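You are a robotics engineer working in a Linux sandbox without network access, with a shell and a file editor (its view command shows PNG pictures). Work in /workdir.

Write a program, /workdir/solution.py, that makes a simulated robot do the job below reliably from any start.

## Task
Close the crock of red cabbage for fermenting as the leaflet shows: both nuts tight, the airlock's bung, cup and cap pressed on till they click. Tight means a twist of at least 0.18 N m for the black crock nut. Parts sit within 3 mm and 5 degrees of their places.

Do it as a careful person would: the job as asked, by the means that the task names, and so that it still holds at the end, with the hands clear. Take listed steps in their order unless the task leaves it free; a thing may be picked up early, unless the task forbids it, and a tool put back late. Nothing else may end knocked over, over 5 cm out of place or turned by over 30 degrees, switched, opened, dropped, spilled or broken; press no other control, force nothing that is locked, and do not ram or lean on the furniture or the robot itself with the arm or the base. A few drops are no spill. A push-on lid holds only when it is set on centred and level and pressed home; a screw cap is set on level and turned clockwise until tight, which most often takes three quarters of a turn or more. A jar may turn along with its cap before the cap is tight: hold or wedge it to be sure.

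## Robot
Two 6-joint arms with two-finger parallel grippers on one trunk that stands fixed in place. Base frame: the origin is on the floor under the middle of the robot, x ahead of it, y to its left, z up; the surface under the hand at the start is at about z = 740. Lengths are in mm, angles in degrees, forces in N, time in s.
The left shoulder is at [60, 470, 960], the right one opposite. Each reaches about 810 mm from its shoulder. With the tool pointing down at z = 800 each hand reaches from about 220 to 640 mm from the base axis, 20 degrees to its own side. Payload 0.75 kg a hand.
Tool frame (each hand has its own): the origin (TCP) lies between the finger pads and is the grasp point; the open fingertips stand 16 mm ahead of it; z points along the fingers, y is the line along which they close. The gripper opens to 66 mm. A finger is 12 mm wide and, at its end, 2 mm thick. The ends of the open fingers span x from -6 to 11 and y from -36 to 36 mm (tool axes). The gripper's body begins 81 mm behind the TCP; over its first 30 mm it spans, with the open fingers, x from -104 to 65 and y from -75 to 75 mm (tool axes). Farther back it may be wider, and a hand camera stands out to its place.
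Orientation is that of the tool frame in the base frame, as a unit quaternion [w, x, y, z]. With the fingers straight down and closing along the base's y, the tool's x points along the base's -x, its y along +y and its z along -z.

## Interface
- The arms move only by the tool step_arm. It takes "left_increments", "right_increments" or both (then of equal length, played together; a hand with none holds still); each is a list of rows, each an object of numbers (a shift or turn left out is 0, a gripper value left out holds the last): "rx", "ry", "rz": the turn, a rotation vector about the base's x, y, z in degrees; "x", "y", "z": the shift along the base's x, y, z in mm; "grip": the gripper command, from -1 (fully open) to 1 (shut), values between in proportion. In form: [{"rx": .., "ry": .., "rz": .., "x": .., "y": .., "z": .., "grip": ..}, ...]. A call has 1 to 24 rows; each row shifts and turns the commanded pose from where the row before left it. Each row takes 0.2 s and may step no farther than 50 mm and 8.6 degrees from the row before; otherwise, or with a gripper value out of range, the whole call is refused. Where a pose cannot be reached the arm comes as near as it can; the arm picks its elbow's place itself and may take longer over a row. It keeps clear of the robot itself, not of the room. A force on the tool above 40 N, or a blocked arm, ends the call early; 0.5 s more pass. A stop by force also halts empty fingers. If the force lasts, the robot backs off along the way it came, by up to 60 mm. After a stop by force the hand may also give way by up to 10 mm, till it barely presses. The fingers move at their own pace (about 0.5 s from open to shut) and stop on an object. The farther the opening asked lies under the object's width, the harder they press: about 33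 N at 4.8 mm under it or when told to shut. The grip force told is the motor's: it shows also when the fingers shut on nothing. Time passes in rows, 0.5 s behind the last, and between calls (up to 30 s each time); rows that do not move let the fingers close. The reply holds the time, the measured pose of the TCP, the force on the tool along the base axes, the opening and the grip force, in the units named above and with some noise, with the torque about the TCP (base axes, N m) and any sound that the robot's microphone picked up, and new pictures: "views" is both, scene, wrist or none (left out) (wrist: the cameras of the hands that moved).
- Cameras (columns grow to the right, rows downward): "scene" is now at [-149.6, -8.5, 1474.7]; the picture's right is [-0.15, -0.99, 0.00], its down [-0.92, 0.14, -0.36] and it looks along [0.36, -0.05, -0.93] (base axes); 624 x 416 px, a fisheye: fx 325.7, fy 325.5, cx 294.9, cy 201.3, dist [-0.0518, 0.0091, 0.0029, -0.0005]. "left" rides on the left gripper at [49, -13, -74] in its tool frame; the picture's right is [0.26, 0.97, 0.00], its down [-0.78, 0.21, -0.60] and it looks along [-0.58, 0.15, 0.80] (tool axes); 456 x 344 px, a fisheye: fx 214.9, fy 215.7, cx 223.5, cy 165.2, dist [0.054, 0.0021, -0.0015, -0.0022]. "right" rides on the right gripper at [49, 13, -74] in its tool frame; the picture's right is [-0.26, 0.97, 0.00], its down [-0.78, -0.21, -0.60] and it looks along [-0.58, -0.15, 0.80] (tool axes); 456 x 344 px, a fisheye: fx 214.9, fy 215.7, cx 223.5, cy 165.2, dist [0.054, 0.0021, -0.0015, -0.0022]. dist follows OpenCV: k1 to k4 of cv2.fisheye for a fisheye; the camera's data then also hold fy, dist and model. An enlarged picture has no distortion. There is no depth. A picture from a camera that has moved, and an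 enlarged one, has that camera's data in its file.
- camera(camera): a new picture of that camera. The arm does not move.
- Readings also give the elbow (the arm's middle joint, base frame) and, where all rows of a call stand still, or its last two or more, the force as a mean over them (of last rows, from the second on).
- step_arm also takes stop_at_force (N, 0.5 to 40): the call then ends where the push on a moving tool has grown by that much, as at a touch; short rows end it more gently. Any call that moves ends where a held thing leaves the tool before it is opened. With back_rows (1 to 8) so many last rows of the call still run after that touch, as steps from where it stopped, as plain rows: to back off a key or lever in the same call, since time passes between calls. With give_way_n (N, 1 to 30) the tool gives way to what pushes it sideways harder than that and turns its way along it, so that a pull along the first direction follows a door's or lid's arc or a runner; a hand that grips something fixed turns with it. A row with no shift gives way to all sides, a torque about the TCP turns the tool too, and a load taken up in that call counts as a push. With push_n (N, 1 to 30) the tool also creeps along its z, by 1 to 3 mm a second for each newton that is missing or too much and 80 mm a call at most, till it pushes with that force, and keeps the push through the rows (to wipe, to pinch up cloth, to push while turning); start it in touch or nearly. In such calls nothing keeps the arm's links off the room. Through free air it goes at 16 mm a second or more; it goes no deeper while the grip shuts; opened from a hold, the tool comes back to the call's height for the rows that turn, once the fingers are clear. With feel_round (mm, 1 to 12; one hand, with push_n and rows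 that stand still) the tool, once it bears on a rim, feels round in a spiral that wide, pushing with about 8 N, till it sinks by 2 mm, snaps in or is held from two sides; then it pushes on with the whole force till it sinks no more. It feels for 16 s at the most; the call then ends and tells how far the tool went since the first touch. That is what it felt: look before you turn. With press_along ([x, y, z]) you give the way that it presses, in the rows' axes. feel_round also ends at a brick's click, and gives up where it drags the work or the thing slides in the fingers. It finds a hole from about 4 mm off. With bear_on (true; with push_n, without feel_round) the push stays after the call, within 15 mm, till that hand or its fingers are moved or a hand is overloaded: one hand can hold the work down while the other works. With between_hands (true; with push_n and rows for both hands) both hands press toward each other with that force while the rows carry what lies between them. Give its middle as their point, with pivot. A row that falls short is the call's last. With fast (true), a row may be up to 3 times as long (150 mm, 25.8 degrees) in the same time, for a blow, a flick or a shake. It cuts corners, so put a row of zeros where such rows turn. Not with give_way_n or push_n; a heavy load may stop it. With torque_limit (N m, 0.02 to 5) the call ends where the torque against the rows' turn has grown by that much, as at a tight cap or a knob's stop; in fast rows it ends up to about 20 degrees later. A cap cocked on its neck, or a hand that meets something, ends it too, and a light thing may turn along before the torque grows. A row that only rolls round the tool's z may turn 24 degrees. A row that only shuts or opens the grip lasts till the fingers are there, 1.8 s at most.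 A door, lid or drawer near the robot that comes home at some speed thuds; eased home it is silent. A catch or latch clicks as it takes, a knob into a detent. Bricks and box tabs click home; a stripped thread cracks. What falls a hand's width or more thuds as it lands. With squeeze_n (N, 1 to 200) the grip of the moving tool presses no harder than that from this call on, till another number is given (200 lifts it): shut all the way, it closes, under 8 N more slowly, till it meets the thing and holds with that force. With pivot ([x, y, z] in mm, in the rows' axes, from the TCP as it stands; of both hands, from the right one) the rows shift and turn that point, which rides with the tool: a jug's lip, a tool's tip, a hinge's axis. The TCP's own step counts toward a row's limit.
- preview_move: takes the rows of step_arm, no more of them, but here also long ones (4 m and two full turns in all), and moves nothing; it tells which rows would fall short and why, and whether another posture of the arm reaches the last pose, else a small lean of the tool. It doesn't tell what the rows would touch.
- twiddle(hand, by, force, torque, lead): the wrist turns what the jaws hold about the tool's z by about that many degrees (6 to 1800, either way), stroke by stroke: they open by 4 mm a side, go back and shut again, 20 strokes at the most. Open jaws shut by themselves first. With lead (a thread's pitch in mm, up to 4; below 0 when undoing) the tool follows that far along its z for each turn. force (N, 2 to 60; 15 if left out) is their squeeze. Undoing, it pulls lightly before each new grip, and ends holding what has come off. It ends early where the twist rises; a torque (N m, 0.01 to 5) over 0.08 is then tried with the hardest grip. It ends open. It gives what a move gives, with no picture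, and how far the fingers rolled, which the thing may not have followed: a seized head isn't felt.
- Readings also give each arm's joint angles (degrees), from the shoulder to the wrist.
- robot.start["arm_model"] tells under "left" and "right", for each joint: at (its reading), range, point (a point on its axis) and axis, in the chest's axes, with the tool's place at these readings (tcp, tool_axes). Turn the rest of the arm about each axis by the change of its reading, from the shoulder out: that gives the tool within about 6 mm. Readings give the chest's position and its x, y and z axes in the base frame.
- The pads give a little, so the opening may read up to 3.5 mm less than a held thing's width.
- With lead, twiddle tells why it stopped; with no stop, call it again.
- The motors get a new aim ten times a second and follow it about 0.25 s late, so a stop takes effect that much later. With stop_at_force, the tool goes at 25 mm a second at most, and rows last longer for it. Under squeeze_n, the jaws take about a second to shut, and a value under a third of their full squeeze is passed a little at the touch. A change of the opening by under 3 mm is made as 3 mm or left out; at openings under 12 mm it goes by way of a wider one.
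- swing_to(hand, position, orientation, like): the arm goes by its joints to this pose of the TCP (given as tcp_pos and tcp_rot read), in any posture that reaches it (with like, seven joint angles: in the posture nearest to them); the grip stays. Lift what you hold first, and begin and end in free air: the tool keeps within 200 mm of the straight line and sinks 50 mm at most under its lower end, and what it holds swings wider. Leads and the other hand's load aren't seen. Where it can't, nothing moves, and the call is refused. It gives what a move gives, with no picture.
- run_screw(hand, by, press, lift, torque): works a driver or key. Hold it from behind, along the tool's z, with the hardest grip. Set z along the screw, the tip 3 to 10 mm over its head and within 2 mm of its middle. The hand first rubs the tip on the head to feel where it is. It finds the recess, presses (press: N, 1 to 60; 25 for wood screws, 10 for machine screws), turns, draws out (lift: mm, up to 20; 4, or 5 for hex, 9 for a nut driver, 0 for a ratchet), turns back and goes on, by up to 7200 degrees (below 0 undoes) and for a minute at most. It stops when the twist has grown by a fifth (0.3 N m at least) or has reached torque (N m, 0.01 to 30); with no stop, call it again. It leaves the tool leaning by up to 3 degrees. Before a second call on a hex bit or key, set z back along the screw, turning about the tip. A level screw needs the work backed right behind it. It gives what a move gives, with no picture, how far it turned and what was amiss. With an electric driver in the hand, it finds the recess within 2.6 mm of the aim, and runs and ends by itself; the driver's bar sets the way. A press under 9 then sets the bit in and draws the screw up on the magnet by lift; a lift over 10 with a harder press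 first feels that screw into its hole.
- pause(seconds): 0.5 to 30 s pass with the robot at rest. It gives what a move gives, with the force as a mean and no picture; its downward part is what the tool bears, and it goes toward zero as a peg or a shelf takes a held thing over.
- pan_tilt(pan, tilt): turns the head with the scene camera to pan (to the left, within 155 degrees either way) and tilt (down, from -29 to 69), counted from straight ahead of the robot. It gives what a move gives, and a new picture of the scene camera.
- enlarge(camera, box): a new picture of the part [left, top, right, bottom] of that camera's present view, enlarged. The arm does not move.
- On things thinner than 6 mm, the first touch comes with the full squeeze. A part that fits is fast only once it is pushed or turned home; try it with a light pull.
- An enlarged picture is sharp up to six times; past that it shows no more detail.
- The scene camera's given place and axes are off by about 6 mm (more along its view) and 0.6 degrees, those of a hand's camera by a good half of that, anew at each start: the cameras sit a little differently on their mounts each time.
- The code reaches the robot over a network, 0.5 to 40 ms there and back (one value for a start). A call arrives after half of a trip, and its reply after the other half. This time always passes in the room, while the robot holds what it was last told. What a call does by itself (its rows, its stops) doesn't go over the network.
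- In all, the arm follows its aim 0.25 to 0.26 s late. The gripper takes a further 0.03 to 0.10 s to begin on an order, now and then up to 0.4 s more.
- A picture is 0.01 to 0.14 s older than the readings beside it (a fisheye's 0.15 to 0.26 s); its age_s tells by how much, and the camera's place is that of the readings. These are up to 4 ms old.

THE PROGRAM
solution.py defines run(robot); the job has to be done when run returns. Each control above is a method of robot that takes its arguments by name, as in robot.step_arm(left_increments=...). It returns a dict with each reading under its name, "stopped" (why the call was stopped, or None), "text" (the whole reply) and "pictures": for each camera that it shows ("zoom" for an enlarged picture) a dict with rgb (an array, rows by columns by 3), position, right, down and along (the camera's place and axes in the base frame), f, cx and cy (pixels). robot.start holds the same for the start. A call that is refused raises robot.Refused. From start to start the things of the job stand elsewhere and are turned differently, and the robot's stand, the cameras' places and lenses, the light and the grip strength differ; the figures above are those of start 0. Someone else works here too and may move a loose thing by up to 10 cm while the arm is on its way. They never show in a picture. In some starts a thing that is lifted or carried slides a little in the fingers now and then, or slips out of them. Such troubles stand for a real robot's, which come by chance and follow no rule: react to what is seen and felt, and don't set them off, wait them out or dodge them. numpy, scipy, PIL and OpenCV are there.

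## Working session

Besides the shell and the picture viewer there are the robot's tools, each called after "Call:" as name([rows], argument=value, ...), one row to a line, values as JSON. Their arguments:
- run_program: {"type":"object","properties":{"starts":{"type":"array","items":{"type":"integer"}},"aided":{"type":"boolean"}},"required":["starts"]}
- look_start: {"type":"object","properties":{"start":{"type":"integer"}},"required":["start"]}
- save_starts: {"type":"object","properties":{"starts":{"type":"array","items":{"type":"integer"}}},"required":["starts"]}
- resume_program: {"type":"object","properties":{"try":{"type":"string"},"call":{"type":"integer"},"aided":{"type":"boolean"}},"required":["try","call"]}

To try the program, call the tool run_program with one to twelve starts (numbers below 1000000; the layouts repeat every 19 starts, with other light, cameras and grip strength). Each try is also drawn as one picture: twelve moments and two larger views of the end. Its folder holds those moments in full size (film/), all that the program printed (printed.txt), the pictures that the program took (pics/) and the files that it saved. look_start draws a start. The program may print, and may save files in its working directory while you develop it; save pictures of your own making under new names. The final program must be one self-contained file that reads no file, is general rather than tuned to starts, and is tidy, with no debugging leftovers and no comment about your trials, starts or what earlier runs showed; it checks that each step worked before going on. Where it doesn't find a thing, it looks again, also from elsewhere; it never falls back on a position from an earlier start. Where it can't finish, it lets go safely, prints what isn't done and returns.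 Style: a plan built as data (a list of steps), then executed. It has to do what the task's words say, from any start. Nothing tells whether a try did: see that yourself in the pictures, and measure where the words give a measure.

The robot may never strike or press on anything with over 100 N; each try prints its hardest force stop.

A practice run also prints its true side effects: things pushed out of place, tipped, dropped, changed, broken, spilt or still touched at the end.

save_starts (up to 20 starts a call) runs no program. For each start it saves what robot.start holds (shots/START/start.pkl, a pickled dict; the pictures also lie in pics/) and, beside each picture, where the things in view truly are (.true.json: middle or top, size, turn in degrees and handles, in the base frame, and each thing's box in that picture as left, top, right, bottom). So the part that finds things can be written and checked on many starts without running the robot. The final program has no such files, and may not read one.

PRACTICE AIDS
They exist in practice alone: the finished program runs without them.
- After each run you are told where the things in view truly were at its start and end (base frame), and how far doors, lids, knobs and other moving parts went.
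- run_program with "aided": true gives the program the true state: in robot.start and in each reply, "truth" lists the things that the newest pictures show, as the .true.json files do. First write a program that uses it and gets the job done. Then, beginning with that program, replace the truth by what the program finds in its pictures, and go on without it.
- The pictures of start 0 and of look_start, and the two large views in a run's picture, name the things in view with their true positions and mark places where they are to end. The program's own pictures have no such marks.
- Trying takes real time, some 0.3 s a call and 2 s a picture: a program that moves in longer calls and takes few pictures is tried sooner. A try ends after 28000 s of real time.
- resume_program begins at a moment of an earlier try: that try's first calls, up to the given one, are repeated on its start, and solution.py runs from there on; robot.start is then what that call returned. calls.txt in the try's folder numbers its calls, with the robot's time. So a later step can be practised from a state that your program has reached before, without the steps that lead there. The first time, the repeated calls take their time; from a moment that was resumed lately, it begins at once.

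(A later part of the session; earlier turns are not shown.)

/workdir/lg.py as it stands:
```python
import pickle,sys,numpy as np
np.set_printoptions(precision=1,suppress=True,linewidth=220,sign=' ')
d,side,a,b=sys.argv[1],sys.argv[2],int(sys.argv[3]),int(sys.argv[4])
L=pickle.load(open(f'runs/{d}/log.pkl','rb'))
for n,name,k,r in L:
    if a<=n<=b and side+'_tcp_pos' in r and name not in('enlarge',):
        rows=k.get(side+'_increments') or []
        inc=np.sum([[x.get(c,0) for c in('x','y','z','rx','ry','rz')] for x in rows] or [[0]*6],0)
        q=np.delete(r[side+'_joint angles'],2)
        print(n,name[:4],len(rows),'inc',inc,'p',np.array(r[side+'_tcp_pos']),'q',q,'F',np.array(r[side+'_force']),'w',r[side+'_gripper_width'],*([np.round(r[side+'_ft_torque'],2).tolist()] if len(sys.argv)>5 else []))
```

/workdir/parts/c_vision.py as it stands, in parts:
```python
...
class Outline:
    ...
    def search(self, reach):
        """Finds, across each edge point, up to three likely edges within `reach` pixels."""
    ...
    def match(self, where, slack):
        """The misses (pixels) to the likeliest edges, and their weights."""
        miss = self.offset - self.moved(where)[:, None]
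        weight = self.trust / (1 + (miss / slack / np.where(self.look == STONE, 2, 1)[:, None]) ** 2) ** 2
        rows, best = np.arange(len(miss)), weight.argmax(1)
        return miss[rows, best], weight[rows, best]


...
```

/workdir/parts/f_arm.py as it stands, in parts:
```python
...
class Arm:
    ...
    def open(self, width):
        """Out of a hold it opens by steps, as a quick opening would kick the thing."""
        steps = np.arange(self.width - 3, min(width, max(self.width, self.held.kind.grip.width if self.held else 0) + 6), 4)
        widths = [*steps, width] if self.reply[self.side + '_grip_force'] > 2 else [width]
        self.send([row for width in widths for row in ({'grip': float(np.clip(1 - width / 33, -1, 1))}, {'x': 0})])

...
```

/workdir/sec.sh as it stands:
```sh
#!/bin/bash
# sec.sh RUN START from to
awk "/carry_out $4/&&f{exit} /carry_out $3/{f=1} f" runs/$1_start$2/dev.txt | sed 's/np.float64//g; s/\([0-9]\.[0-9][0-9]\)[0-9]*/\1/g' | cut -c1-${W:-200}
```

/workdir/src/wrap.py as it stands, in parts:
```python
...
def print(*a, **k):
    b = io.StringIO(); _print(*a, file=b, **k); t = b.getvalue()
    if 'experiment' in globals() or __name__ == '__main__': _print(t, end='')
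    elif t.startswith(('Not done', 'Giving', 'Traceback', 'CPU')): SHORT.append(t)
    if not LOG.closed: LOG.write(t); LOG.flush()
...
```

```bash
cd /workdir && cat > tmp/q3.py <<'E'
import glob,re,collections,numpy as np,sys
Q=collections.defaultdict(list);PR=collections.defaultdict(list);TOP=collections.defaultdict(list)
order=['press','weight','gasket','lid','left nut','right nut','bung','cup','float','cap']
for d in sorted(sum([glob.glob('runs/%s_*'%r) for r in sys.argv[1:]],[])):
    tag=d[5:].replace('_start',':')
    if tag in('051:1036','050:1030'): continue
    L=open(d+'/dev.txt').read().split('\n');cur=None;pr=None
    for i,l in enumerate(L):
        m=re.match(r'>> (\d+) carry_out (.*)',l)
        if m:
            cur=m[2];first=True
        m=re.match(r'>> (\d+) check (left|right) (.*)',l)
        if m:
            nm=m[3];k=nm[:3];blk=[]
            for x in L[i+1:i+9]:
                if x.startswith('>>'): break
                blk.append(x)
            b='\n'.join(blk)
            h=re.search(r'v\d+ %s %s:([\d.]+)'%(m[2],k),b);s=re.search(r'v\d+ scene %s:([\d.]+)'%k,b);o=re.search(r'offset \[\s*\S+\s+\S+\s+(\S+)',b)
            entry=dict(press=52,weight=37,gasket=7,lid=24,nut=14,bung=13,cup=16,float=33,cap=10)[nm.split()[-1]]
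            if h and o:
                z=float(o[1])-entry
                Q[nm.split()[-1],0 if z>27 else 1 if z>2 else 2].append((max(float(h[1]),float(s[1]) if s else 0),tag,int(m[1])))
        m=re.match(r'  press (\d+) \[\s*\S+\s+\S+\s+(\S+).*\] ([\d.]+)$',l)
        if m: PR[cur,tag].append((float(m[2]),float(m[3])))
        if ' scene CRO' in l and 'cro:' in l and first:
            first=False
            if cur in order and order.index(cur):
                prev=order[order.index(cur)-1]
                m=re.search(r'%s:([\d.]+)'%prev[:3],l)
                if m: TOP[prev].append((float(m[1]),tag))
for k in sorted(Q):
    v=sorted(Q[k]);print('check',k,len(v),[x[0] for x in v[:8]],np.median([x[0] for x in v]))
for n in('bung','cup','cap'):
    v=[np.min(x,0) for (c,t),x in PR.items() if c==n];print('press',n,np.sort([a[0] for a in v])[:12],np.sort([a[1] for a in v])[:8])
for k,v in TOP.items(): v.sort();print('top',k,len(v),[x[0] for x in v[:8]],np.median([x[0] for x in v]))
E
python3 tmp/q3.py 041 047 050 051
```

```text
check ('bung', 0) 4 [0.71, 0.73, 0.75, 0.8] 0.74
check ('bung', 1) 47 [0.64, 0.65, 0.66, 0.66, 0.67, 0.68, 0.68, 0.69] 0.73
check ('bung', 2) 43 [0.63, 0.68, 0.68, 0.69, 0.69, 0.69, 0.7, 0.7] 0.78
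check ('cap', 0) 42 [0.67, 0.67, 0.68, 0.69, 0.69, 0.69, 0.7, 0.7] 0.755
check ('cap', 1) 78 [0.64, 0.64, 0.66, 0.66, 0.66, 0.67, 0.68, 0.68] 0.74
check ('cap', 2) 71 [0.6, 0.63, 0.65, 0.65, 0.66, 0.67, 0.67, 0.68] 0.73
check ('cup', 0) 42 [0.4, 0.41, 0.5, 0.54, 0.58, 0.58, 0.59, 0.59] 0.65
check ('cup', 1) 82 [0.45, 0.46, 0.46, 0.5, 0.55, 0.55, 0.55, 0.58] 0.695
check ('cup', 2) 40 [0.43, 0.5, 0.54, 0.54, 0.56, 0.58, 0.58, 0.59] 0.715
check ('float', 0) 37 [0.25, 0.27, 0.3, 0.32, 0.34, 0.39, 0.39, 0.39] 0.54
check ('float', 1) 74 [0.32, 0.39, 0.41, 0.43, 0.43, 0.43, 0.44, 0.45] 0.61
check ('float', 2) 37 [0.32, 0.36, 0.38, 0.41, 0.41, 0.42, 0.42, 0.42] 0.53
check ('gasket', 0) 41 [0.79, 0.8, 0.82, 0.83, 0.83, 0.83, 0.83, 0.83] 0.85
check ('gasket', 1) 85 [0.75, 0.76, 0.77, 0.78, 0.79, 0.8, 0.8, 0.81] 0.85
check ('gasket', 2) 42 [0.75, 0.77, 0.78, 0.79, 0.79, 0.79, 0.8, 0.81] 0.85
check ('lid', 0) 78 [0.48, 0.49, 0.49, 0.5, 0.5, 0.54, 0.54, 0.55] 0.675
check ('lid', 1) 117 [0.37, 0.41, 0.43, 0.44, 0.44, 0.45, 0.46, 0.47] 0.61
check ('lid', 2) 65 [0.53, 0.54, 0.55, 0.57, 0.58, 0.59, 0.59, 0.61] 0.8
check ('nut', 0) 137 [0.3, 0.39, 0.4, 0.42, 0.45, 0.45, 0.48, 0.49] 0.68
check ('nut', 1) 259 [0.35, 0.38, 0.39, 0.41, 0.41, 0.42, 0.43, 0.43] 0.66
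check ('nut', 2) 132 [0.27, 0.36, 0.4, 0.41, 0.44, 0.45, 0.47, 0.49] 0.65
check ('press', 0) 44 [0.74, 0.74, 0.77, 0.78, 0.82, 0.84, 0.85, 0.86] 0.91
check ('press', 1) 85 [0.84, 0.85, 0.88, 0.88, 0.89, 0.89, 0.89, 0.9] 0.92
check ('press', 2) 55 [0.56, 0.6, 0.63, 0.65, 0.66, 0.68, 0.68, 0.68] 0.83
check ('weight', 0) 42 [0.6, 0.6, 0.61, 0.62, 0.63, 0.63, 0.64, 0.64] 0.68
check ('weight', 1) 84 [0.53, 0.58, 0.61, 0.62, 0.62, 0.62, 0.62, 0.63] 0.69
check ('weight', 2) 52 [0.44, 0.46, 0.46, 0.47, 0.47, 0.47, 0.48, 0.49] 0.57
press bung [-6.44 -6.25 -2.39 -1.48 -0.99 -0.8  -0.66 -0.66 -0.54 -0.48 -0.46 -0.4 ] [0. 0. 0. 0. 0. 0. 0. 0.]
press cup [-3.89 -3.58 -2.69 -0.73 -0.22 -0.21 -0.19 -0.02 -0.01  0.    0.11  0.13] [36.4 36.4 36.4 36.4 36.6 36.7 36.7 36.7]
press cap [-0.26 -0.01  0.09  0.25  0.32  0.47  0.51  0.55  0.57  0.59  0.7   0.72] [ 0.   0.  44.6 44.7 44.7 44.7 44.7 44.7]
top press 42 [0.85, 0.87, 0.88, 0.88, 0.88, 0.88, 0.88, 0.88] 0.89
top weight 42 [0.45, 0.46, 0.47, 0.49, 0.5, 0.5, 0.5, 0.5] 0.535
top gasket 42 [0.58, 0.62, 0.64, 0.65, 0.65, 0.65, 0.68, 0.68] 0.74
top lid 118 [0.74, 0.74, 0.74, 0.75, 0.75, 0.75, 0.75, 0.75] 0.79
top left nut 79 [0.67, 0.69, 0.7, 0.73, 0.73, 0.76, 0.77, 0.77] 0.82
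top right nut 39 [0.64, 0.66, 0.67, 0.68, 0.71, 0.73, 0.73, 0.73] 0.77
top bung 39 [0.8, 0.85, 0.85, 0.86, 0.86, 0.87, 0.87, 0.87] 0.88
top cup 39 [0.53, 0.53, 0.55, 0.56, 0.56, 0.56, 0.56, 0.58] 0.66
top float 37 [0.48, 0.53, 0.54, 0.56, 0.57, 0.57, 0.57, 0.58] 0.64
```

```bash
cd /workdir && grep -h "MOVED holder\|MOVED leaflet\|MOVED lid" runs/051_*/dev.txt; W=220 ./sec.sh 051 1036 float xxx | grep "scene CRO" | head -3; cat > tmp/q4.py <<'E'
import glob,re,collections,numpy as np,sys
Q=collections.defaultdict(list)
for d in sorted(sum([glob.glob('runs/%s_*'%r) for r in sys.argv[1:]],[])):
    tag=d[5:].replace('_start',':')
    if tag in('051:1036',): continue
    for l in open(d+'/dev.txt'):
        if ' scene CRO' in l and 'cro:' in l:
            ms=re.findall(r'([a-z]{3}):([\d.]+)',l)
            for k,q in ms:
                if float(q)>0: Q[k].append((float(q),tag,len(ms)))
for k,v in Q.items(): v.sort();print(k,len(v),v[:6],np.median([x[0] for x in v]))
E
python3 tmp/q4.py 041 047 050 051;  W=220 ./sec.sh 051 1043 "right nut" "left nut" | grep "offset\|next aim\|vs truth: crock.*@\|Trouble\|heard" | cut -c1-200 | sed 's/vs truth: crock//' | head -90
```

```text
   MOVED lid [516.0, 119.0, 863.0] -> [518.0, 122.0, 864.0] between 761 and 762
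   MOVED leaflet [766.0, -35.0, 943.0] -> [771.0, -41.0, 943.0] between 368 and 369
   MOVED leaflet [685.0, 64.0, 943.0] -> [684.0, 68.0, 943.0] between 332 and 333
   MOVED holder [308.0, -94.0, 750.0] -> [306.0, -91.0, 750.0] between 1639 and 1640
   MOVED holder [360.0, -126.0, 750.0] -> [362.0, -133.0, 750.0] between 1248 and 1249
   v1373 scene CRO:0.66(0.4,0.1) cro:0.53(0.3,0.1) pre:0.00 wei:0.00 gas:0.90(2.9,0.1) lid:0.79(0.4,0.0) rig:0.78(0.7,0.1) lef:0.83(1.7,0.0) bun:0.75(0.7,0.1) cup:0.05
   v1446 scene CRO:0.60(0.3,0.1) cro:0.52(0.2,0.0) pre:0.00 wei:0.00 gas:0.89(3.5,0.0) lid:0.79(0.5,0.0) rig:0.80(0.4,0.1) lef:0.81(1.1,0.0) bun:0.75(0.6,0.1) cup:0.05 flo:0.55(8.5,2.7)
   v1450 scene CRO:0.66(0.3,0.0) cro:0.53(0.3,0.1) pre:0.00 wei:0.00 gas:0.90(3.3,0.0) lid:0.79(0.4,0.0) rig:0.78(0.4,0.1) lef:0.81(1.2,0.0) bun:0.73(0.7,0.1) cup:0.03
cro 736 [(0.32, '047:1021', 8), (0.32, '047:1021', 10), (0.33, '047:1021', 7), (0.34, '047:1021', 7), (0.34, '047:1021', 7), (0.34, '047:1021', 7)] 0.55
pre 179 [(0.85, '047:1003', 2), (0.85, '047:1003', 2), (0.86, '041:1019', 4), (0.87, '047:1003', 3), (0.87, '047:1026', 2), (0.87, '050:1028', 2)] 0.91
wei 126 [(0.41, '050:1034', 4), (0.45, '047:1003', 3), (0.46, '050:1027', 3), (0.46, '050:1028', 4), (0.46, '050:1034', 4), (0.47, '050:1027', 3)] 0.525
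gas 548 [(0.44, '050:1028', 5), (0.46, '050:1028', 6), (0.48, '050:1028', 5), (0.48, '050:1028', 6), (0.5, '050:1028', 6), (0.5, '050:1028', 7)] 0.8
lid 557 [(0.74, '041:1004', 7), (0.74, '041:1004', 7), (0.74, '041:1004', 7), (0.74, '047:1021', 6), (0.74, '047:1021', 7), (0.74, '047:1024', 7)] 0.79
lef 506 [(0.64, '041:1003', 6), (0.64, '051:1039', 9), (0.65, '051:1039', 10), (0.65, '051:1039', 11), (0.66, '051:1039', 8), (0.67, '041:1003', 7)] 0.81
rig 406 [(0.04, '050:1028', 7), (0.61, '041:1012', 7), (0.64, '041:1012', 7), (0.64, '041:1012', 9), (0.64, '050:1029', 7), (0.65, '041:1012', 7)] 0.77
bun 173 [(0.58, '047:1007', 11), (0.6, '047:1018', 9), (0.6, '047:1018', 10), (0.61, '041:1012', 11), (0.61, '050:1027', 10), (0.62, '041:1012', 9)] 0.73
cup 140 [(0.47, '041:1016', 11), (0.5, '041:1019', 11), (0.51, '047:1021', 11), (0.52, '047:1007', 11), (0.53, '041:1008', 9), (0.53, '041:18', 9)] 0.66
flo 46 [(0.48, '050:1031', 10), (0.48, '051:1044', 10), (0.53, '041:1003', 10), (0.54, '047:1007', 10), (0.56, '050:1031', 10), (0.57, '041:1000', 10)] 0.63
cap 38 [(0.68, '041:1018', 11), (0.75, '041:1012', 11), (0.78, '051:1038', 11), (0.81, '050:1031', 11), (0.82, '047:1012', 11), (0.82, '051:1043', 11)] 0.88
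offset [ 1.64  1.4  56.2   0.67 -0.34  0.09]
    [4, 0, 0] t0/0 @[478.0, 96.0, 806.0] [740.0, 873.0]; nut [2, -1, 1] t1/1 @[482.0, 4.0, 923.0] [913.0, 932.0]
offset [ 1.5   1.53 32.37  0.24  0.13  0.02]
    [4, 0, 0] t0/0 @[478.0, 96.0, 806.0] [740.0, 873.0]; nut [2, -1, 1] t0/1 @[482.0, 4.0, 899.0] [890.0, 908.0]
offset [ 0.9   0.35 21.41 -0.06 -0.12 -0.05]
    [4, 0, 0] t0/0 @[478.0, 96.0, 806.0] [740.0, 873.0]; nut [3, 0, 1] t0/0 @[481.0, 2.0, 888.0] [879.0, 897.0]
offset [ 0.11  0.59 12.95 -4.9   3.43  0.03]
    [4, 0, 0] t0/0 @[478.0, 96.0, 806.0] [740.0, 873.0]; nut [3, 0, 1] t6/6 @[481.0, 3.0, 880.0] [869.0, 891.0]
  next aim [-1.    0.25]
offset [ 1.5  -0.41 55.56  0.26 -0.15 -0.33]
    [4, 0, 0] t0/0 @[478.0, 96.0, 806.0] [740.0, 873.0]; nut [2, 0, 1] t0/0 @[482.0, 1.0, 922.0] [913.0, 931.0]
offset [ 0.82 -0.37 36.14  0.76 -0.51 -0.36]
    [4, 0, 0] t0/0 @[478.0, 96.0, 806.0] [740.0, 873.0]; nut [3, -1, 1] t1/0 @[481.0, 2.0, 903.0] [894.0, 912.0]
offset [-0.26 -1.56 21.05  0.11 -0.13 -0.12]
    [4, 0, 0] t0/0 @[478.0, 96.0, 806.0] [740.0, 873.0]; nut [3, -1, 1] t0/0 @[480.0, 1.0, 888.0] [879.0, 897.0]
offset [-0.15  0.09 13.38  0.79 -0.27  0.15]
    [4, 0, 0] t0/0 @[478.0, 96.0, 806.0] [740.0, 873.0]; nut [3, -1, 1] t1/1 @[480.0, 2.0, 880.0] [871.0, 890.0]
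  next aim [-1.25 -0.75]
offset [ 0.38 -1.89 53.88 -0.08  0.14 -0.08]
    [4, 0, 0] t0/0 @[478.0, 96.0, 806.0] [740.0, 873.0]; nut [2, -2, 1] t0/1 @[481.0, 1.0, 921.0] [911.0, 930.0]
offset [ 2.34 -0.68 39.03  0.47 -0.54 -0.24]
    [4, 0, 0] t0/0 @[478.0, 96.0, 806.0] [740.0, 873.0]; nut [2, -2, 1] t1/0 @[483.0, 2.0, 906.0] [897.0, 915.0]
offset [ 1.38 -1.95 18.58 -0.15 -0.03 -0.04]
    [4, 0, 0] t0/0 @[478.0, 96.0, 806.0] [740.0, 873.0]; nut [2, -1, 1] t0/0 @[482.0, 0.0, 885.0] [876.0, 895.0]
offset [ 1.9   0.31 15.14  0.68 -0.58 -0.13]
    [4, 0, 0] t0/0 @[478.0, 96.0, 806.0] [740.0, 873.0]; nut [3, -2, 1] t1/1 @[482.0, 3.0, 882.0] [873.0, 891.0]
  next aim [-1.25 -0.5 ]
offset [ 1.68 -2.02 53.58  0.03 -0.34 -0.48]
    [4, 0, 0] t0/0 @[478.0, 96.0, 806.0] [740.0, 873.0]; nut [3, -1, 1] t0/0 @[482.0, 0.0, 920.0] [911.0, 929.0]
offset [ 1.14  0.7  37.92  0.89 -0.67 -0.09]
    [4, 0, 0] t0/0 @[478.0, 96.0, 806.0] [740.0, 873.0]; nut [2, -1, 1] t1/1 @[482.0, 3.0, 905.0] [895.0, 914.0]
offset [ 0.01 -1.63 18.46  0.01 -0.14  0.24]
    [4, 0, 0] t0/0 @[478.0, 96.0, 806.0] [740.0, 873.0]; nut [3, -1, 1] t0/0 @[480.0, 1.0, 885.0] [876.0, 895.0]
offset [ 0.49  0.57 14.24  1.17 -0.02 -0.09]
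    [4, 0, 0] t0/0 @[478.0, 96.0, 806.0] [740.0, 873.0]; nut [3, -1, 1] t1/1 @[481.0, 3.0, 881.0] [872.0, 891.0]
  next aim [-1.5  -0.25]
offset [ 0.29 -0.44 53.06  0.04  0.15 -0.07]
    [4, 0, 0] t0/0 @[478.0, 96.0, 806.0] [740.0, 873.0]; nut [2, -1, 1] t0/1 @[481.0, 2.0, 920.0] [910.0, 929.0]
offset [ 2.35  0.89 40.04  0.83 -0.75  0.02]
    [4, 0, 0] t0/0 @[478.0, 96.0, 806.0] [740.0, 873.0]; nut [2, -1, 1] t1/0 @[483.0, 3.0, 907.0] [898.0, 916.0]
offset [ 0.78 -1.35 21.67  0.21 -0.26 -0.31]
    [4, 0, 0] t0/0 @[478.0, 96.0, 806.0] [740.0, 873.0]; nut [3, -1, 1] t0/1 @[481.0, 1.0, 888.0] [879.0, 898.0]
offset [ 2.22  0.96 14.78  1.27 -0.82 -0.17]
    [4, 0, 0] t0/0 @[478.0, 96.0, 806.0] [740.0, 873.0]; nut [3, -1, 0] t1/1 @[482.0, 3.0, 882.0] [873.0, 891.0]
  next aim [-1.5  -0.25]
offset [ 1.38 -2.96 52.92 -0.09 -0.46 -0.16]
    [4, 0, 0] t0/0 @[478.0, 96.0, 806.0] [740.0, 873.0]; nut [2, -2, 1] t0/1 @[482.0, 0.0, 920.0] [910.0, 929.0]
offset [ 1.13 -0.76 40.45  0.48 -0.43 -0.44]
    [4, 0, 0] t0/0 @[478.0, 96.0, 806.0] [740.0, 873.0]; nut [2, -2, 1] t1/0 @[482.0, 2.0, 907.0] [898.0, 916.0]
offset [ 0.53 -1.49 21.31  0.32 -0.02 -0.1 ]
    [4, 0, 0] t0/0 @[478.0, 96.0, 806.0] [740.0, 873.0]; nut [3, -1, 1] t0/1 @[481.0, 1.0, 888.0] [879.0, 897.0]
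offset [ 2.45  0.28 15.27  0.64 -0.67 -0.16]
    [4, 0, 0] t0/0 @[478.0, 96.0, 806.0] [740.0, 873.0]; nut [2, -2, 1] t1/0 @[483.0, 3.0, 882.0] [873.0, 891.0]
  next aim [-1.5  -0.25]
Trouble: the right nut does not go into its place
offset [ 3.03 -4.51 52.26 -4.8   0.83 -0.18]
    [4, 0, 0] t0/0 @[478.0, 96.0, 806.0] [740.0, 873.0]; nut [3, -2, 1] t5/5 @[483.0, -1.0, 919.0] [908.0, 930.0]
offset [ 2.05  1.61 34.72  0.52 -0.63 -0.07]
    [4, 0, 0] t0/0 @[478.0, 96.0, 806.0] [740.0, 873.0]; nut [3, -1, 0] t1/0 @[482.0, 4.0, 902.0] [893.0, 911.0]
offset [ 0.51 -0.67 20.51  0.12 -0.07 -0.23]
    [4, 0, 0] t0/0 @[478.0, 96.0, 806.0] [740.0, 873.0]; nut [4, 0, 1] t0/0 @[480.0, 1.0, 887.0] [878.0, 896.0]
offset [ 0.49  0.82 13.45  0.39 -0.05 -0.09]
    [4, 0, 0] t0/0 @[478.0, 96.0, 806.0] [740.0, 873.0]; nut [4, -1, 0] t0/0 @[480.0, 3.0, 881.0] [872.0, 890.0]
  next aim [-0.75  0.25]
offset [-1.32  1.92 54.45  0.33  0.05  0.2 ]
    [4, 0, 0] t0/0 @[478.0, 96.0, 806.0] [740.0, 873.0]; nut [3, -1, 0] t0/0 @[479.0, 4.0, 922.0] [913.0, 931.0]
offset [ 1.53  1.08 38.06  1.08 -0.66  0.07]
    [4, 0, 0] t0/0 @[478.0, 96.0, 806.0] [740.0, 873.0]; nut [3, -1, 1] t1/1 @[481.0, 3.0, 905.0] [896.0, 914.0]
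offset [ 0.73  0.25 21.24  0.38 -0.16 -0.18]
    [4, 0, 0] t0/0 @[478.0, 96.0, 806.0] [740.0, 873.0]; nut [4, -1, 1] t0/0 @[480.0, 2.0, 888.0] [879.0, 897.0]
offset [ 0.92  0.9  13.64  0.87 -0.14 -0.68]
    [4, 0, 0] t0/0 @[478.0, 96.0, 806.0] [740.0, 873.0]; nut [3, -1, 0] t1/1 @[481.0, 3.0, 881.0] [872.0, 890.0]
  next aim [-0.75  0.5 ]
offset [ 0.54 -0.09 55.33  0.34 -0.01 -0.32]
    [4, 0, 0] t0/0 @[478.0, 96.0, 806.0] [740.0, 873.0]; nut [3, -1, 0] t0/0 @[481.0, 2.0, 923.0] [913.0, 932.0]
offset [ 1.44  1.18 39.28  0.76 -0.6  -0.14]
    [4, 0, 0] t0/0 @[478.0, 96.0, 806.0] [740.0, 873.0]; nut [3, -1, 1] t1/1 @[481.0, 3.0, 906.0] [897.0, 916.0]
offset [-0.38 -0.07 20.88  0.2  -0.14  0.15]
    [4, 0, 0] t0/0 @[478.0, 96.0, 806.0] [740.0, 873.0]; nut [3, -1, 1] t0/0 @[480.0, 2.0, 888.0] [879.0, 897.0]
offset [ 0.33 -0.05 12.46  0.16 -0.01 -0.23]
    [4, -1, 0] t0/0 @[478.0, 97.0, 806.0] [740.0, 873.0]; nut [3, -1, 0] t0/0 @[480.0, 2.0, 880.0] [871.0, 889.0]
  next aim [-0.25  1.25]
offset [-0.43 -0.7  54.22  0.02 -0.27 -0.27]
    [4, 0, 0] t0/0 @[478.0, 96.0, 806.0] [740.0, 873.0]; nut [3, 0, 0] t0/0 @[480.0, 1.0, 922.0] [913.0, 931.0]
offset [ 0.14  1.72 38.97  0.81 -0.7   0.16]
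    [4, 0, 0] t0/0 @[478.0, 96.0, 806.0] [740.0, 873.0]; nut [3, 0, 1] t1/1 @[480.0, 3.0, 906.0] [897.0, 916.0]
offset [-1.14  0.37 21.08  0.42  0.06  0.12]
    [4, 0, 0] t0/0 @[478.0, 96.0, 806.0] [740.0, 873.0]; nut [3, 0, 1] t0/0 @[479.0, 2.0, 888.0] [879.0, 898.0]
offset [-0.31  1.07 13.4   0.69 -0.09  0.05]
    [4, 0, 0] t0/0 @[478.0, 96.0, 806.0] [740.0, 873.0]; nut [3, -1, 0] t1/0 @[480.0, 3.0, 881.0] [872.0, 890.0]
```

```bash
cd /workdir && W=220 ./sec.sh 051 1043 "right nut" "left nut" | grep ">> " | sed -n 1,32p | tr '\n' ';'; echo; python3 lg.py 051_start1043 left 745 790 | cut -c1-200;  python3 lg.py 051_start1043 right 745 790 | cut -c1-200 | head -40
```

```text
>> 629 carry_out right nut;>> 629 survey ;>> 636 pick right right nut;>> 666 check right right nut;>> 670 check right right nut;>> 678 check right right nut;>> 688 check right right nut;>> 693 check right right nut;>> 697 check right right nut;>> 705 check right right nut;>> 722 check right right nut;>> 727 check right right nut;>> 731 check right right nut;>> 742 check right right nut;>> 758 check right right nut;>> 763 check right right nut;>> 767 check right right nut;>> 777 check right right nut;>> 788 check right right nut;>> 793 check right right nut;>> 797 check right right nut;>> 807 check right right nut;>> 823 check right right nut;>> 828 check right right nut;>> 832 check right right nut;>> 841 check right right nut;>> 850 check right right nut;>> 855 recover ;>> 857 survey ;>> 866 check right right nut;>> 871 check right right nut;>> 879 check right right nut;
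746 step 0 inc [ 0  0  0  0  0  0] p [  258.7   491.7  1079. ] q [ -3.8 -36.4 118.9  -2.4  88.1  -5.5] F [ 0.8 -0.3 -0.4] w 42.2
747 step 0 inc [ 0  0  0  0  0  0] p [  258.7   491.7  1079. ] q [ -3.8 -36.4 118.9  -2.4  88.1  -5.5] F [-0.4  0.2  0.4] w 42.2
748 step 0 inc [ 0  0  0  0  0  0] p [  258.7   491.7  1079. ] q [ -3.8 -36.4 118.9  -2.4  88.1  -5.5] F [ 0.9  0.8 -0.2] w 42.2
749 step 0 inc [ 0  0  0  0  0  0] p [  258.7   491.7  1079. ] q [ -3.8 -36.4 118.9  -2.4  88.1  -5.5] F [ 1.3  0.4  1. ] w 42.2
750 step 0 inc [ 0  0  0  0  0  0] p [  258.7   491.7  1079. ] q [ -3.8 -36.4 118.9  -2.4  88.1  -5.5] F [ 0.4  0.1  0.1] w 42.2
751 step 0 inc [ 0  0  0  0  0  0] p [  258.7   491.7  1079. ] q [ -3.8 -36.4 118.9  -2.4  88.1  -5.5] F [ 0.  -1.7 -0.7] w 42.2
752 step 0 inc [ 0  0  0  0  0  0] p [  258.7   491.7  1079. ] q [ -3.8 -36.4 118.9  -2.4  88.1  -5.5] F [-0.1 -0.7 -0.1] w 42.2
753 step 0 inc [ 0  0  0  0  0  0] p [  258.7   491.7  1079.1] q [ -3.8 -36.4 118.9  -2.4  88.1  -5.5] F [ 1.3  0.2  0.2] w 42.2
754 step 0 inc [ 0  0  0  0  0  0] p [  258.7   491.7  1079.1] q [ -3.8 -36.4 118.9  -2.4  88.1  -5.5] F [ 0.1 -0.1  1. ] w 42.2
755 step 0 inc [ 0  0  0  0  0  0] p [  258.7   491.7  1079.1] q [ -3.8 -36.5 118.9  -2.4  88.1  -5.5] F [-0.6 -0.6 -0.6] w 42.2
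756 step 0 inc [ 0  0  0  0  0  0] p [  258.7   491.7  1079.1] q [ -3.8 -36.5 118.9  -2.4  88.1  -5.5] F [ 0.5 -0.7 -0.4] w 42.2
757 step 0 inc [ 0  0  0  0  0  0] p [  258.7   491.7  1079.1] q [ -3.8 -36.5 118.9  -2.4  88.1  -5.5] F [ 0.1 -0.5 -0.2] w 42.2
758 step 0 inc [ 0  0  0  0  0  0] p [  258.7   491.7  1079.1] q [ -3.8 -36.5 118.9  -2.4  88.1  -5.5] F [ 0.7  0.1 -0.6] w 42.2
762 step 0 inc [ 0  0  0  0  0  0] p [  258.7   491.7  1079.1] q [ -3.8 -36.5 118.9  -2.4  88.1  -5.5] F [ 0.2  0.5 -0.2] w 42.2
763 step 0 inc [ 0  0  0  0  0  0] p [  258.7   491.7  1079.1] q [ -3.8 -36.5 118.9  -2.4  88.1  -5.5] F [ 0.3  1.   0.9] w 42.2
767 step 0 inc [ 0  0  0  0  0  0] p [  258.7   491.7  1079.1] q [ -3.8 -36.5 118.9  -2.4  88.1  -5.5] F [ 0.3 -0.3  0.2] w 42.2
771 step 0 inc [ 0  0  0  0  0  0] p [  258.6   491.7  1079.1] q [ -3.8 -36.5 118.9  -2.4  88.1  -5.5] F [-0.1  0.1  0.3] w 42.2
772 step 0 inc [ 0  0  0  0  0  0] p [  258.6   491.7  1079.1] q [ -3.8 -36.5 118.9  -2.4  88.1  -5.5] F [-0.5  0.4 -0.2] w 42.2
773 step 0 inc [ 0  0  0  0  0  0] p [  258.6   491.7  1079.1] q [ -3.8 -36.5 118.9  -2.4  88.1  -5.5] F [-0.7 -0.6 -0.4] w 42.2
774 step 0 inc [ 0  0  0  0  0  0] p [  258.6   491.7  1079.3] q [ -3.8 -36.5 118.9  -2.4  88.1  -5.5] F [ 1.   0.3  0.1] w 42.2
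775 step 0 inc [ 0  0  0  0  0  0] p [  258.6   491.7  1079.3] q [ -3.8 -36.5 118.9  -2.4  88.1  -5.5] F [ 0.3 -0.8  0.3] w 42.2
776 step 0 inc [ 0  0  0  0  0  0] p [  258.6   491.7  1079.3] q [ -3.8 -36.5 118.9  -2.4  88.1  -5.5] F [ 0.3 -0.9  0.5] w 42.2
777 step 0 inc [ 0  0  0  0  0  0] p [  258.6   491.7  1079.3] q [ -3.8 -36.5 118.9  -2.4  88.1  -5.5] F [ 0.9  0.2 -0.1] w 42.2
781 step 0 inc [ 0  0  0  0  0  0] p [  258.6   491.7  1079.3] q [ -3.8 -36.5 118.9  -2.4  88.1  -5.5] F [-0.2 -0.1  0.8] w 42.2
782 step 0 inc [ 0  0  0  0  0  0] p [  258.6   491.7  1079.3] q [ -3.8 -36.5 118.9  -2.4  88.1  -5.5] F [ 0.9  0.   0.7] w 42.2
783 step 0 inc [ 0  0  0  0  0  0] p [  258.6   491.7  1079.3] q [ -3.8 -36.5 118.9  -2.4  88.1  -5.5] F [ 0.6  0.6 -0.2] w 42.2
784 step 0 inc [ 0  0  0  0  0  0] p [  258.6   491.7  1079.3] q [ -3.8 -36.5 118.9  -2.4  88.1  -5.5] F [ 0.5  0.8  0.3] w 42.2
785 step 0 inc [ 0  0  0  0  0  0] p [  258.6   491.7  1079.3] q [ -3.8 -36.5 118.9  -2.4  88.1  -5.5] F [ 0.  -0.9 -0.8] w 42.2
786 step 0 inc [ 0  0  0  0  0  0] p [  258.6   491.7  1079.3] q [ -3.8 -36.5 118.9  -2.4  88.1  -5.5] F [-0.2 -0.2  0.5] w 42.2
787 step 0 inc [ 0  0  0  0  0  0] p [  258.6   491.7  1079.3] q [ -3.8 -36.5 118.9  -2.4  88.1  -5.5] F [ 0.8 -0.6  0. ] w 42.2
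788 step 0 inc [ 0  0  0  0  0  0] p [  258.6   491.7  1079.3] q [ -3.8 -36.5 118.9  -2.4  88.1  -5.5] F [ 0.   0.1 -1. ] w 42.2
746 step 1 inc [-0.4  0.4  0.1  0.1  0.   0. ] p [477.7  -0.2 900. ] q [ 46.   37.6  71.7  12.8  36.  -22.6] F [ 0.8  0.2  2. ] w 28.6
747 step 1 inc [-0.2  0.6  0.3  0.1 -0.  -0. ] p [ 477.2    0.2  899.9] q [ 46.   37.7  71.8  13.3  35.9 -22.9] F [ 0.1 -0.1  2. ] w 28.6
748 step 1 inc [ 0.1  0.3  0.2  0.  -0.1 -0. ] p [ 477.2    0.1  899.6] q [ 46.   37.7  71.8  13.3  35.8 -22.9] F [ 0.5  0.7  1.5] w 28.6
749 step 1 inc [ 0.1  0.4  0.2  0.1 -0.1 -0. ] p [ 477.2    0.   899.4] q [ 46.   37.7  71.8  13.3  35.8 -22.9] F [ 1.5  0.2  2.5] w 28.6
750 step 1 inc [ 0.1  0.5  0.3  0.1 -0.1  0. ] p [ 478.1    0.6  899.9] q [ 46.   37.7  71.9  13.3  35.4 -23. ] F [ 3.   3.   2.7] w 28.6
751 step 1 inc [-0.4  0.1 -0.2 -0.1  0.1  0. ] p [ 478.     0.6  899.6] q [ 46.   37.7  71.9  13.3  35.4 -23. ] F [ 3.   3.1  2.9] w 28.6
752 step 1 inc [-0.4  0.1 -0.2 -0.1  0.   0. ] p [ 477.7    0.4  899. ] q [ 46.   37.7  72.   13.3  35.4 -23. ] F [ 3.7  3.   3.1] w 28.6
753 step 1 inc [-0.2  0.2 -2.5  0.   0.   0. ] p [477.5  -0.2 897. ] q [ 46.   37.7  72.4  13.4  34.9 -23. ] F [ 3.9  3.8  3.2] w 28.6
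754 step 1 inc [-0.1  0.5 -2.3  0.  -0.1  0.1] p [ 477.8    0.9  897.3] q [ 46.   37.7  72.4  13.4  34.6 -23. ] F [ 2.1  1.8  2.6] w 28.6
755 step 1 inc [-0.3 -0.1 -2.7 -0.1  0.1  0.1] p [ 478.     1.4  896.9] q [ 46.   37.8  72.5  13.6  34.2 -23.2] F [ 2.2  1.9  4.3] w 28.6
756 step 1 inc [-0.4 -0.4 -2.9 -0.2  0.1  0.1] p [ 478.2    1.5  897. ] q [ 46.   37.8  72.6  13.5  34.1 -23. ] F [ 1.6  0.5  7.2] w 28.6
757 step 1 inc [-0.5 -0.5 -3.  -0.2  0.1  0.1] p [ 478.2    1.5  897. ] q [ 46.1  37.8  72.6  13.5  34.  -23. ] F [-2.2 -3.9  8. ] w 28.6
758 step 2 inc [ 4.1  2.1 20.1  1.8 -1.4 -0.4] p [ 478.1    1.7  897.2] q [ 46.   37.8  72.6  13.7  34.  -23.3] F [-4.6 -4.4 -1.3] w 28.6
762 step 5 inc [ 0.7  1.2 20.   1.1 -1.   0.1] p [ 477.5    1.7  898.4] q [ 46.1  37.7  72.3  13.7  34.5 -23.3] F [-1.2 -1.1 -5.8] w 28.6
763 step 6 inc [-1.8 -2.5 37.7 -0.4  0.2 -0.1] p [478.   -0.6 935.5] q [ 46.1  35.2  69.1  11.1  40.5 -20.3] F [-0.5 -0.5 -5.6] w 28.6
767 step 6 inc [ -1.3   0.2 -47.8  -1.5   1.8   0.4] p [ 477.4    2.   919.7] q [ 46.1  36.1  71.   12.8  37.1 -22.1] F [ 1.7  1.9  3. ] w 28.6
771 step 1 inc [-0.3 -1.1 -0.8 -0.3  0.2  0. ] p [ 476.1    0.6  917.2] q [ 46.1  36.2  71.   12.6  37.7 -22.1] F [-3.  -3.1  0.9] w 28.6
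772 step 1 inc [ 0.6  0.  -2.7  0.1 -0.1 -0.1] p [ 476.6    1.2  916.2] q [ 46.1  36.4  71.   12.7  37.4 -22.3] F [ 0.   0.7  3.1] w 28.6
773 step 1 inc [ 0.3 -0.3 -3.   0.   0.1 -0.1] p [ 476.9    0.9  912. ] q [ 46.   36.8  71.1  12.8  37.2 -22.5] F [-1.1 -1.2  3.4] w 28.6
774 step 1 inc [ 0.2 -0.1 -3.   0.1  0.1 -0.1] p [ 477.7    1.4  911.4] q [ 46.   36.8  71.3  13.   36.5 -22.5] F [ 1.7  2.   4.1] w 28.6
775 step 1 inc [-0.3 -0.4 -3.4 -0.1  0.2 -0. ] p [ 477.5    1.   907.6] q [ 46.   37.   71.8  13.2  35.8 -22.5] F [ 1.8  1.8  4. ] w 28.6
776 step 1 inc [-0.3 -0.2 -3.3 -0.2 -0.   0.2] p [ 476.9    0.7  904.1] q [ 46.   37.1  72.2  13.4  35.3 -22.7] F [ 1.2  2.6  3.5] w 28.6
777 step 1 inc [ 0.1 -0.  -1.  -0.1 -0.1  0.1] p [476.3  -0.2 900.4] q [ 46.   37.4  72.2  13.4  35.6 -23.3] F [-4.  -3.5  0. ] w 28.6
781 step 1 inc [ 0.3  0.2  0.2  0.1 -0.  -0.1] p [476.1  -0.2 899. ] q [ 46.   37.5  72.2  13.4  35.6 -23.3] F [-7.2 -8.4  0.4] w 28.6
782 step 1 inc [ 0.6  0.5  0.6  0.2 -0.1 -0.2] p [ 477.3    0.5  899.6] q [ 46.   37.6  72.2  13.5  35.1 -23.1] F [ 0.6  1.2  1.5] w 28.6
783 step 1 inc [-0.   0.1 -2.5  0.  -0.  -0. ] p [ 477.6    0.9  899.8] q [ 45.9  37.6  72.2  13.8  34.9 -23.4] F [ 2.5  3.3  2.8] w 28.6
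784 step 1 inc [-0.2 -0.1 -2.7 -0.1  0.   0. ] p [ 477.8    1.1  898.4] q [ 45.9  37.7  72.3  13.9  34.7 -23.5] F [ 1.2  2.   4. ] w 28.6
785 step 1 inc [-0.3 -0.2 -2.8 -0.1  0.1 -0. ] p [ 477.4    0.9  896.8] q [ 45.9  37.7  72.7  14.1  34.2 -23.7] F [ 1.3  2.2  5.5] w 28.6
786 step 1 inc [-0.2 -0.2 -2.7 -0.1  0.  -0. ] p [ 477.5    1.4  896.3] q [ 45.9  37.7  72.9  14.4  33.8 -23.9] F [  1.6   1.1  10.7] w 28.6
787 step 1 inc [-0.2 -0.5 -2.9 -0.2  0.   0.1] p [ 477.4    1.3  896. ] q [ 45.9  37.7  72.9  14.6  33.8 -24. ] F [-2.9 -1.2  8.3] w 28.4
788 step 2 inc [ 1.1  3.2 19.   1.9 -0.9  0.2] p [ 477.     1.5  896.2] q [ 45.9  37.7  72.9  15.1  33.8 -24.3] F [-1.6 -1.2  0.5] w 28.4
```

```bash
cd /workdir && grep -n -B14 -A6 "MOVED leaflet" runs/051_start1038/dev.txt | cut -c1-190; W=190 ./sec.sh 051 1043 lid "left nut" | grep -v "   v0" | head -40
```

```text
178-   v0337 right wei:0.46(2.5,0.1)
179-   vs truth: press [0, -4, 0] t0/0 @[573.0, -31.0, 816.0] [795.0, 837.0]; weight [0, -4, 1] t0/0 @[573.0, -31.0, 812.0] [800.0, 824.0]
180->> 337 carry_out gasket
181->> 337 survey 
182-   v0341 scene lea:0.82(6.2,0.1) CRO:0.80(3.2,0.1) lid:0.75(1.6,0.0) gas:0.72(1.8,0.0) cap:0.86(1.5,0.0) bun:0.57(2.3,0.0) lef:0.85(0.9,0.1) rig:0.88(1.0,0.1) flo:0.68(1.0,0.1) cup:0.81(
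183-   v0342 scene CRO:0.80(0.8,0.1) cro:0.74(0.4,0.0) pre:0.91(1.0,0.0) wei:0.50(1.2,0.4)
184-   vs truth: crock [1, -5, 0] t0/0; press [2, -4, 0] t0/0; weight [2, -5, 1] t0/0; gasket [2, -4, 0] t0/0; lid [1, -6, 0] t0/0; float [1, -4, 0] t0/0; nut [1, -4, 0] t0/0; nut [1, -4, 0]
185->> 342 pick left gasket
186-   v0347 left gas:0.78(2.5,0.7)
187-   v0350 left gas:0.82(0.5,0.2)
188-   v0357 left gas:0.75(0.5,0.2)
189-gripped gasket 9.7 33.2
190-   v0367 left gas:0.57(2.1,0.8)
191-   vs truth: gasket [1, -2, 0] t0/0 @[606.0, 205.0, 783.0] [778.0, 788.0]
192:   MOVED leaflet [766.0, -35.0, 943.0] -> [771.0, -41.0, 943.0] between 368 and 369
193->> 370 check left gasket
194-offset [-1.09  0.17 47.32  0.58  1.49 -0.59]
195-   v0371 scene gas:0.83(1.7,0.7) CRO:0.84(1.1,0.1)
196-   v0372 left gas:0.73(1.7,1.7)
197-   v0373 left CRO:0.61(1.2,0.2)
198-   vs truth: crock [0, -4, 0] t0/0 @[575.0, -30.0, 806.0] [740.0, 873.0]; gasket [0, -4, 1] t2/2 @[574.0, -30.0, 891.0] [882.0, 899.0]
>> 306 carry_out lid
>> 306 survey 
   vs truth: crock [5, 1, 0] t0/0; press [5, 1, 0] t0/0; weight [6, 1, 0] t0/0; gasket [5, 1, 0] t0/0; lid [4, -1, 0] t0/0; float [5, 1, 0] t0/0; nut [5, 1, 0] t0/0; nut [5, 1, 0] t0/0; bung
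>> 312 pick right lid
gripped lid 45.5 27.9
   vs truth: lid [3, -2, 0] t0/0 @[514.0, -169.0, 795.0] [781.0, 809.0]
   MOVED leaflet [685.0, 64.0, 943.0] -> [684.0, 68.0, 943.0] between 332 and 333
>> 335 check right lid
offset [ 0.24  2.78 66.65  0.08 -0.16  0.55]
   vs truth: crock [4, 0, 0] t0/0 @[477.0, 95.0, 806.0] [740.0, 873.0]; lid [4, 0, 1] t0/0 @[478.0, 98.0, 928.0] [914.0, 943.0]
>> 339 check right lid
offset [ 0.16 -1.02 39.96 -0.04  0.04  0.09]
   vs truth: crock [4, 0, 0] t0/0 @[477.0, 95.0, 806.0] [740.0, 873.0]; lid [4, 0, 2] t0/0 @[478.0, 94.0, 901.0] [887.0, 916.0]
>> 345 check right lid
offset [ 2.1  -0.64 31.56  0.19 -0.17 -0.45]
   vs truth: crock [4, 0, 0] t0/0 @[477.0, 95.0, 806.0] [740.0, 873.0]; lid [4, 0, 2] t0/0 @[480.0, 94.0, 892.0] [878.0, 907.0]
>> 356 check right lid
offset [-0.23  1.32 24.78  0.44 -0.24 -0.36]
   vs truth: crock [4, 0, 0] t0/0 @[477.0, 95.0, 806.0] [740.0, 873.0]; lid [3, -1, 1] t0/0 @[478.0, 97.0, 886.0] [872.0, 901.0]
  next aim [-0.5  0. ]
>> 361 check right lid
offset [ 0.52 -0.1  58.07 -0.51  0.23 -0.02]
   vs truth: crock [4, 0, 0] t0/0 @[477.0, 95.0, 806.0] [740.0, 873.0]; lid [3, -1, 1] t1/1 @[479.0, 96.0, 920.0] [904.0, 935.0]
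>> 365 check right lid
offset [ 1.51 -1.14 47.17  0.09 -0.25 -0.09]
   vs truth: crock [4, 0, 0] t0/0 @[477.0, 95.0, 806.0] [740.0, 873.0]; lid [3, 0, 1] t0/0 @[480.0, 94.0, 909.0] [894.0, 923.0]
>> 386 check right lid
offset [ 1.39  0.36 31.48  1.33 -1.05 -0.17]
   vs truth: crock [4, 0, 0] t0/0 @[477.0, 95.0, 806.0] [740.0, 873.0]; lid [4, 0, 1] t2/2 @[479.0, 95.0, 893.0] [875.0, 910.0]
>> 405 check right lid
offset [ 0.43  0.45  6.21  2.24 -1.38 -0.61]
   vs truth: crock [4, 0, 0] t0/0 @[477.0, 95.0, 806.0] [740.0, 873.0]; lid [4, 0, 1] t3/4 @[478.0, 95.0, 868.0] [845.0, 890.0]
  next aim [-0.75  0.75]
>> 410 check right lid
offset [-0.53 -0.32 67.12  0.56 -0.21  0.23]
   vs truth: crock [4, 0, 0] t0/0 @[477.0, 95.0, 806.0] [740.0, 873.0]; lid [3, 0, 1] t1/1 @[478.0, 95.0, 929.0] [912.0, 946.0]
>> 414 check right lid
offset [ 1.48 -0.25 51.45  0.64 -0.74  0.25]
   vs truth: crock [4, 0, 0] t0/0 @[477.0, 95.0, 806.0] [740.0, 873.0]; lid [3, 0, 1] t1/1 @[480.0, 95.0, 913.0] [895.0, 930.0]
>> 425 check right lid
```

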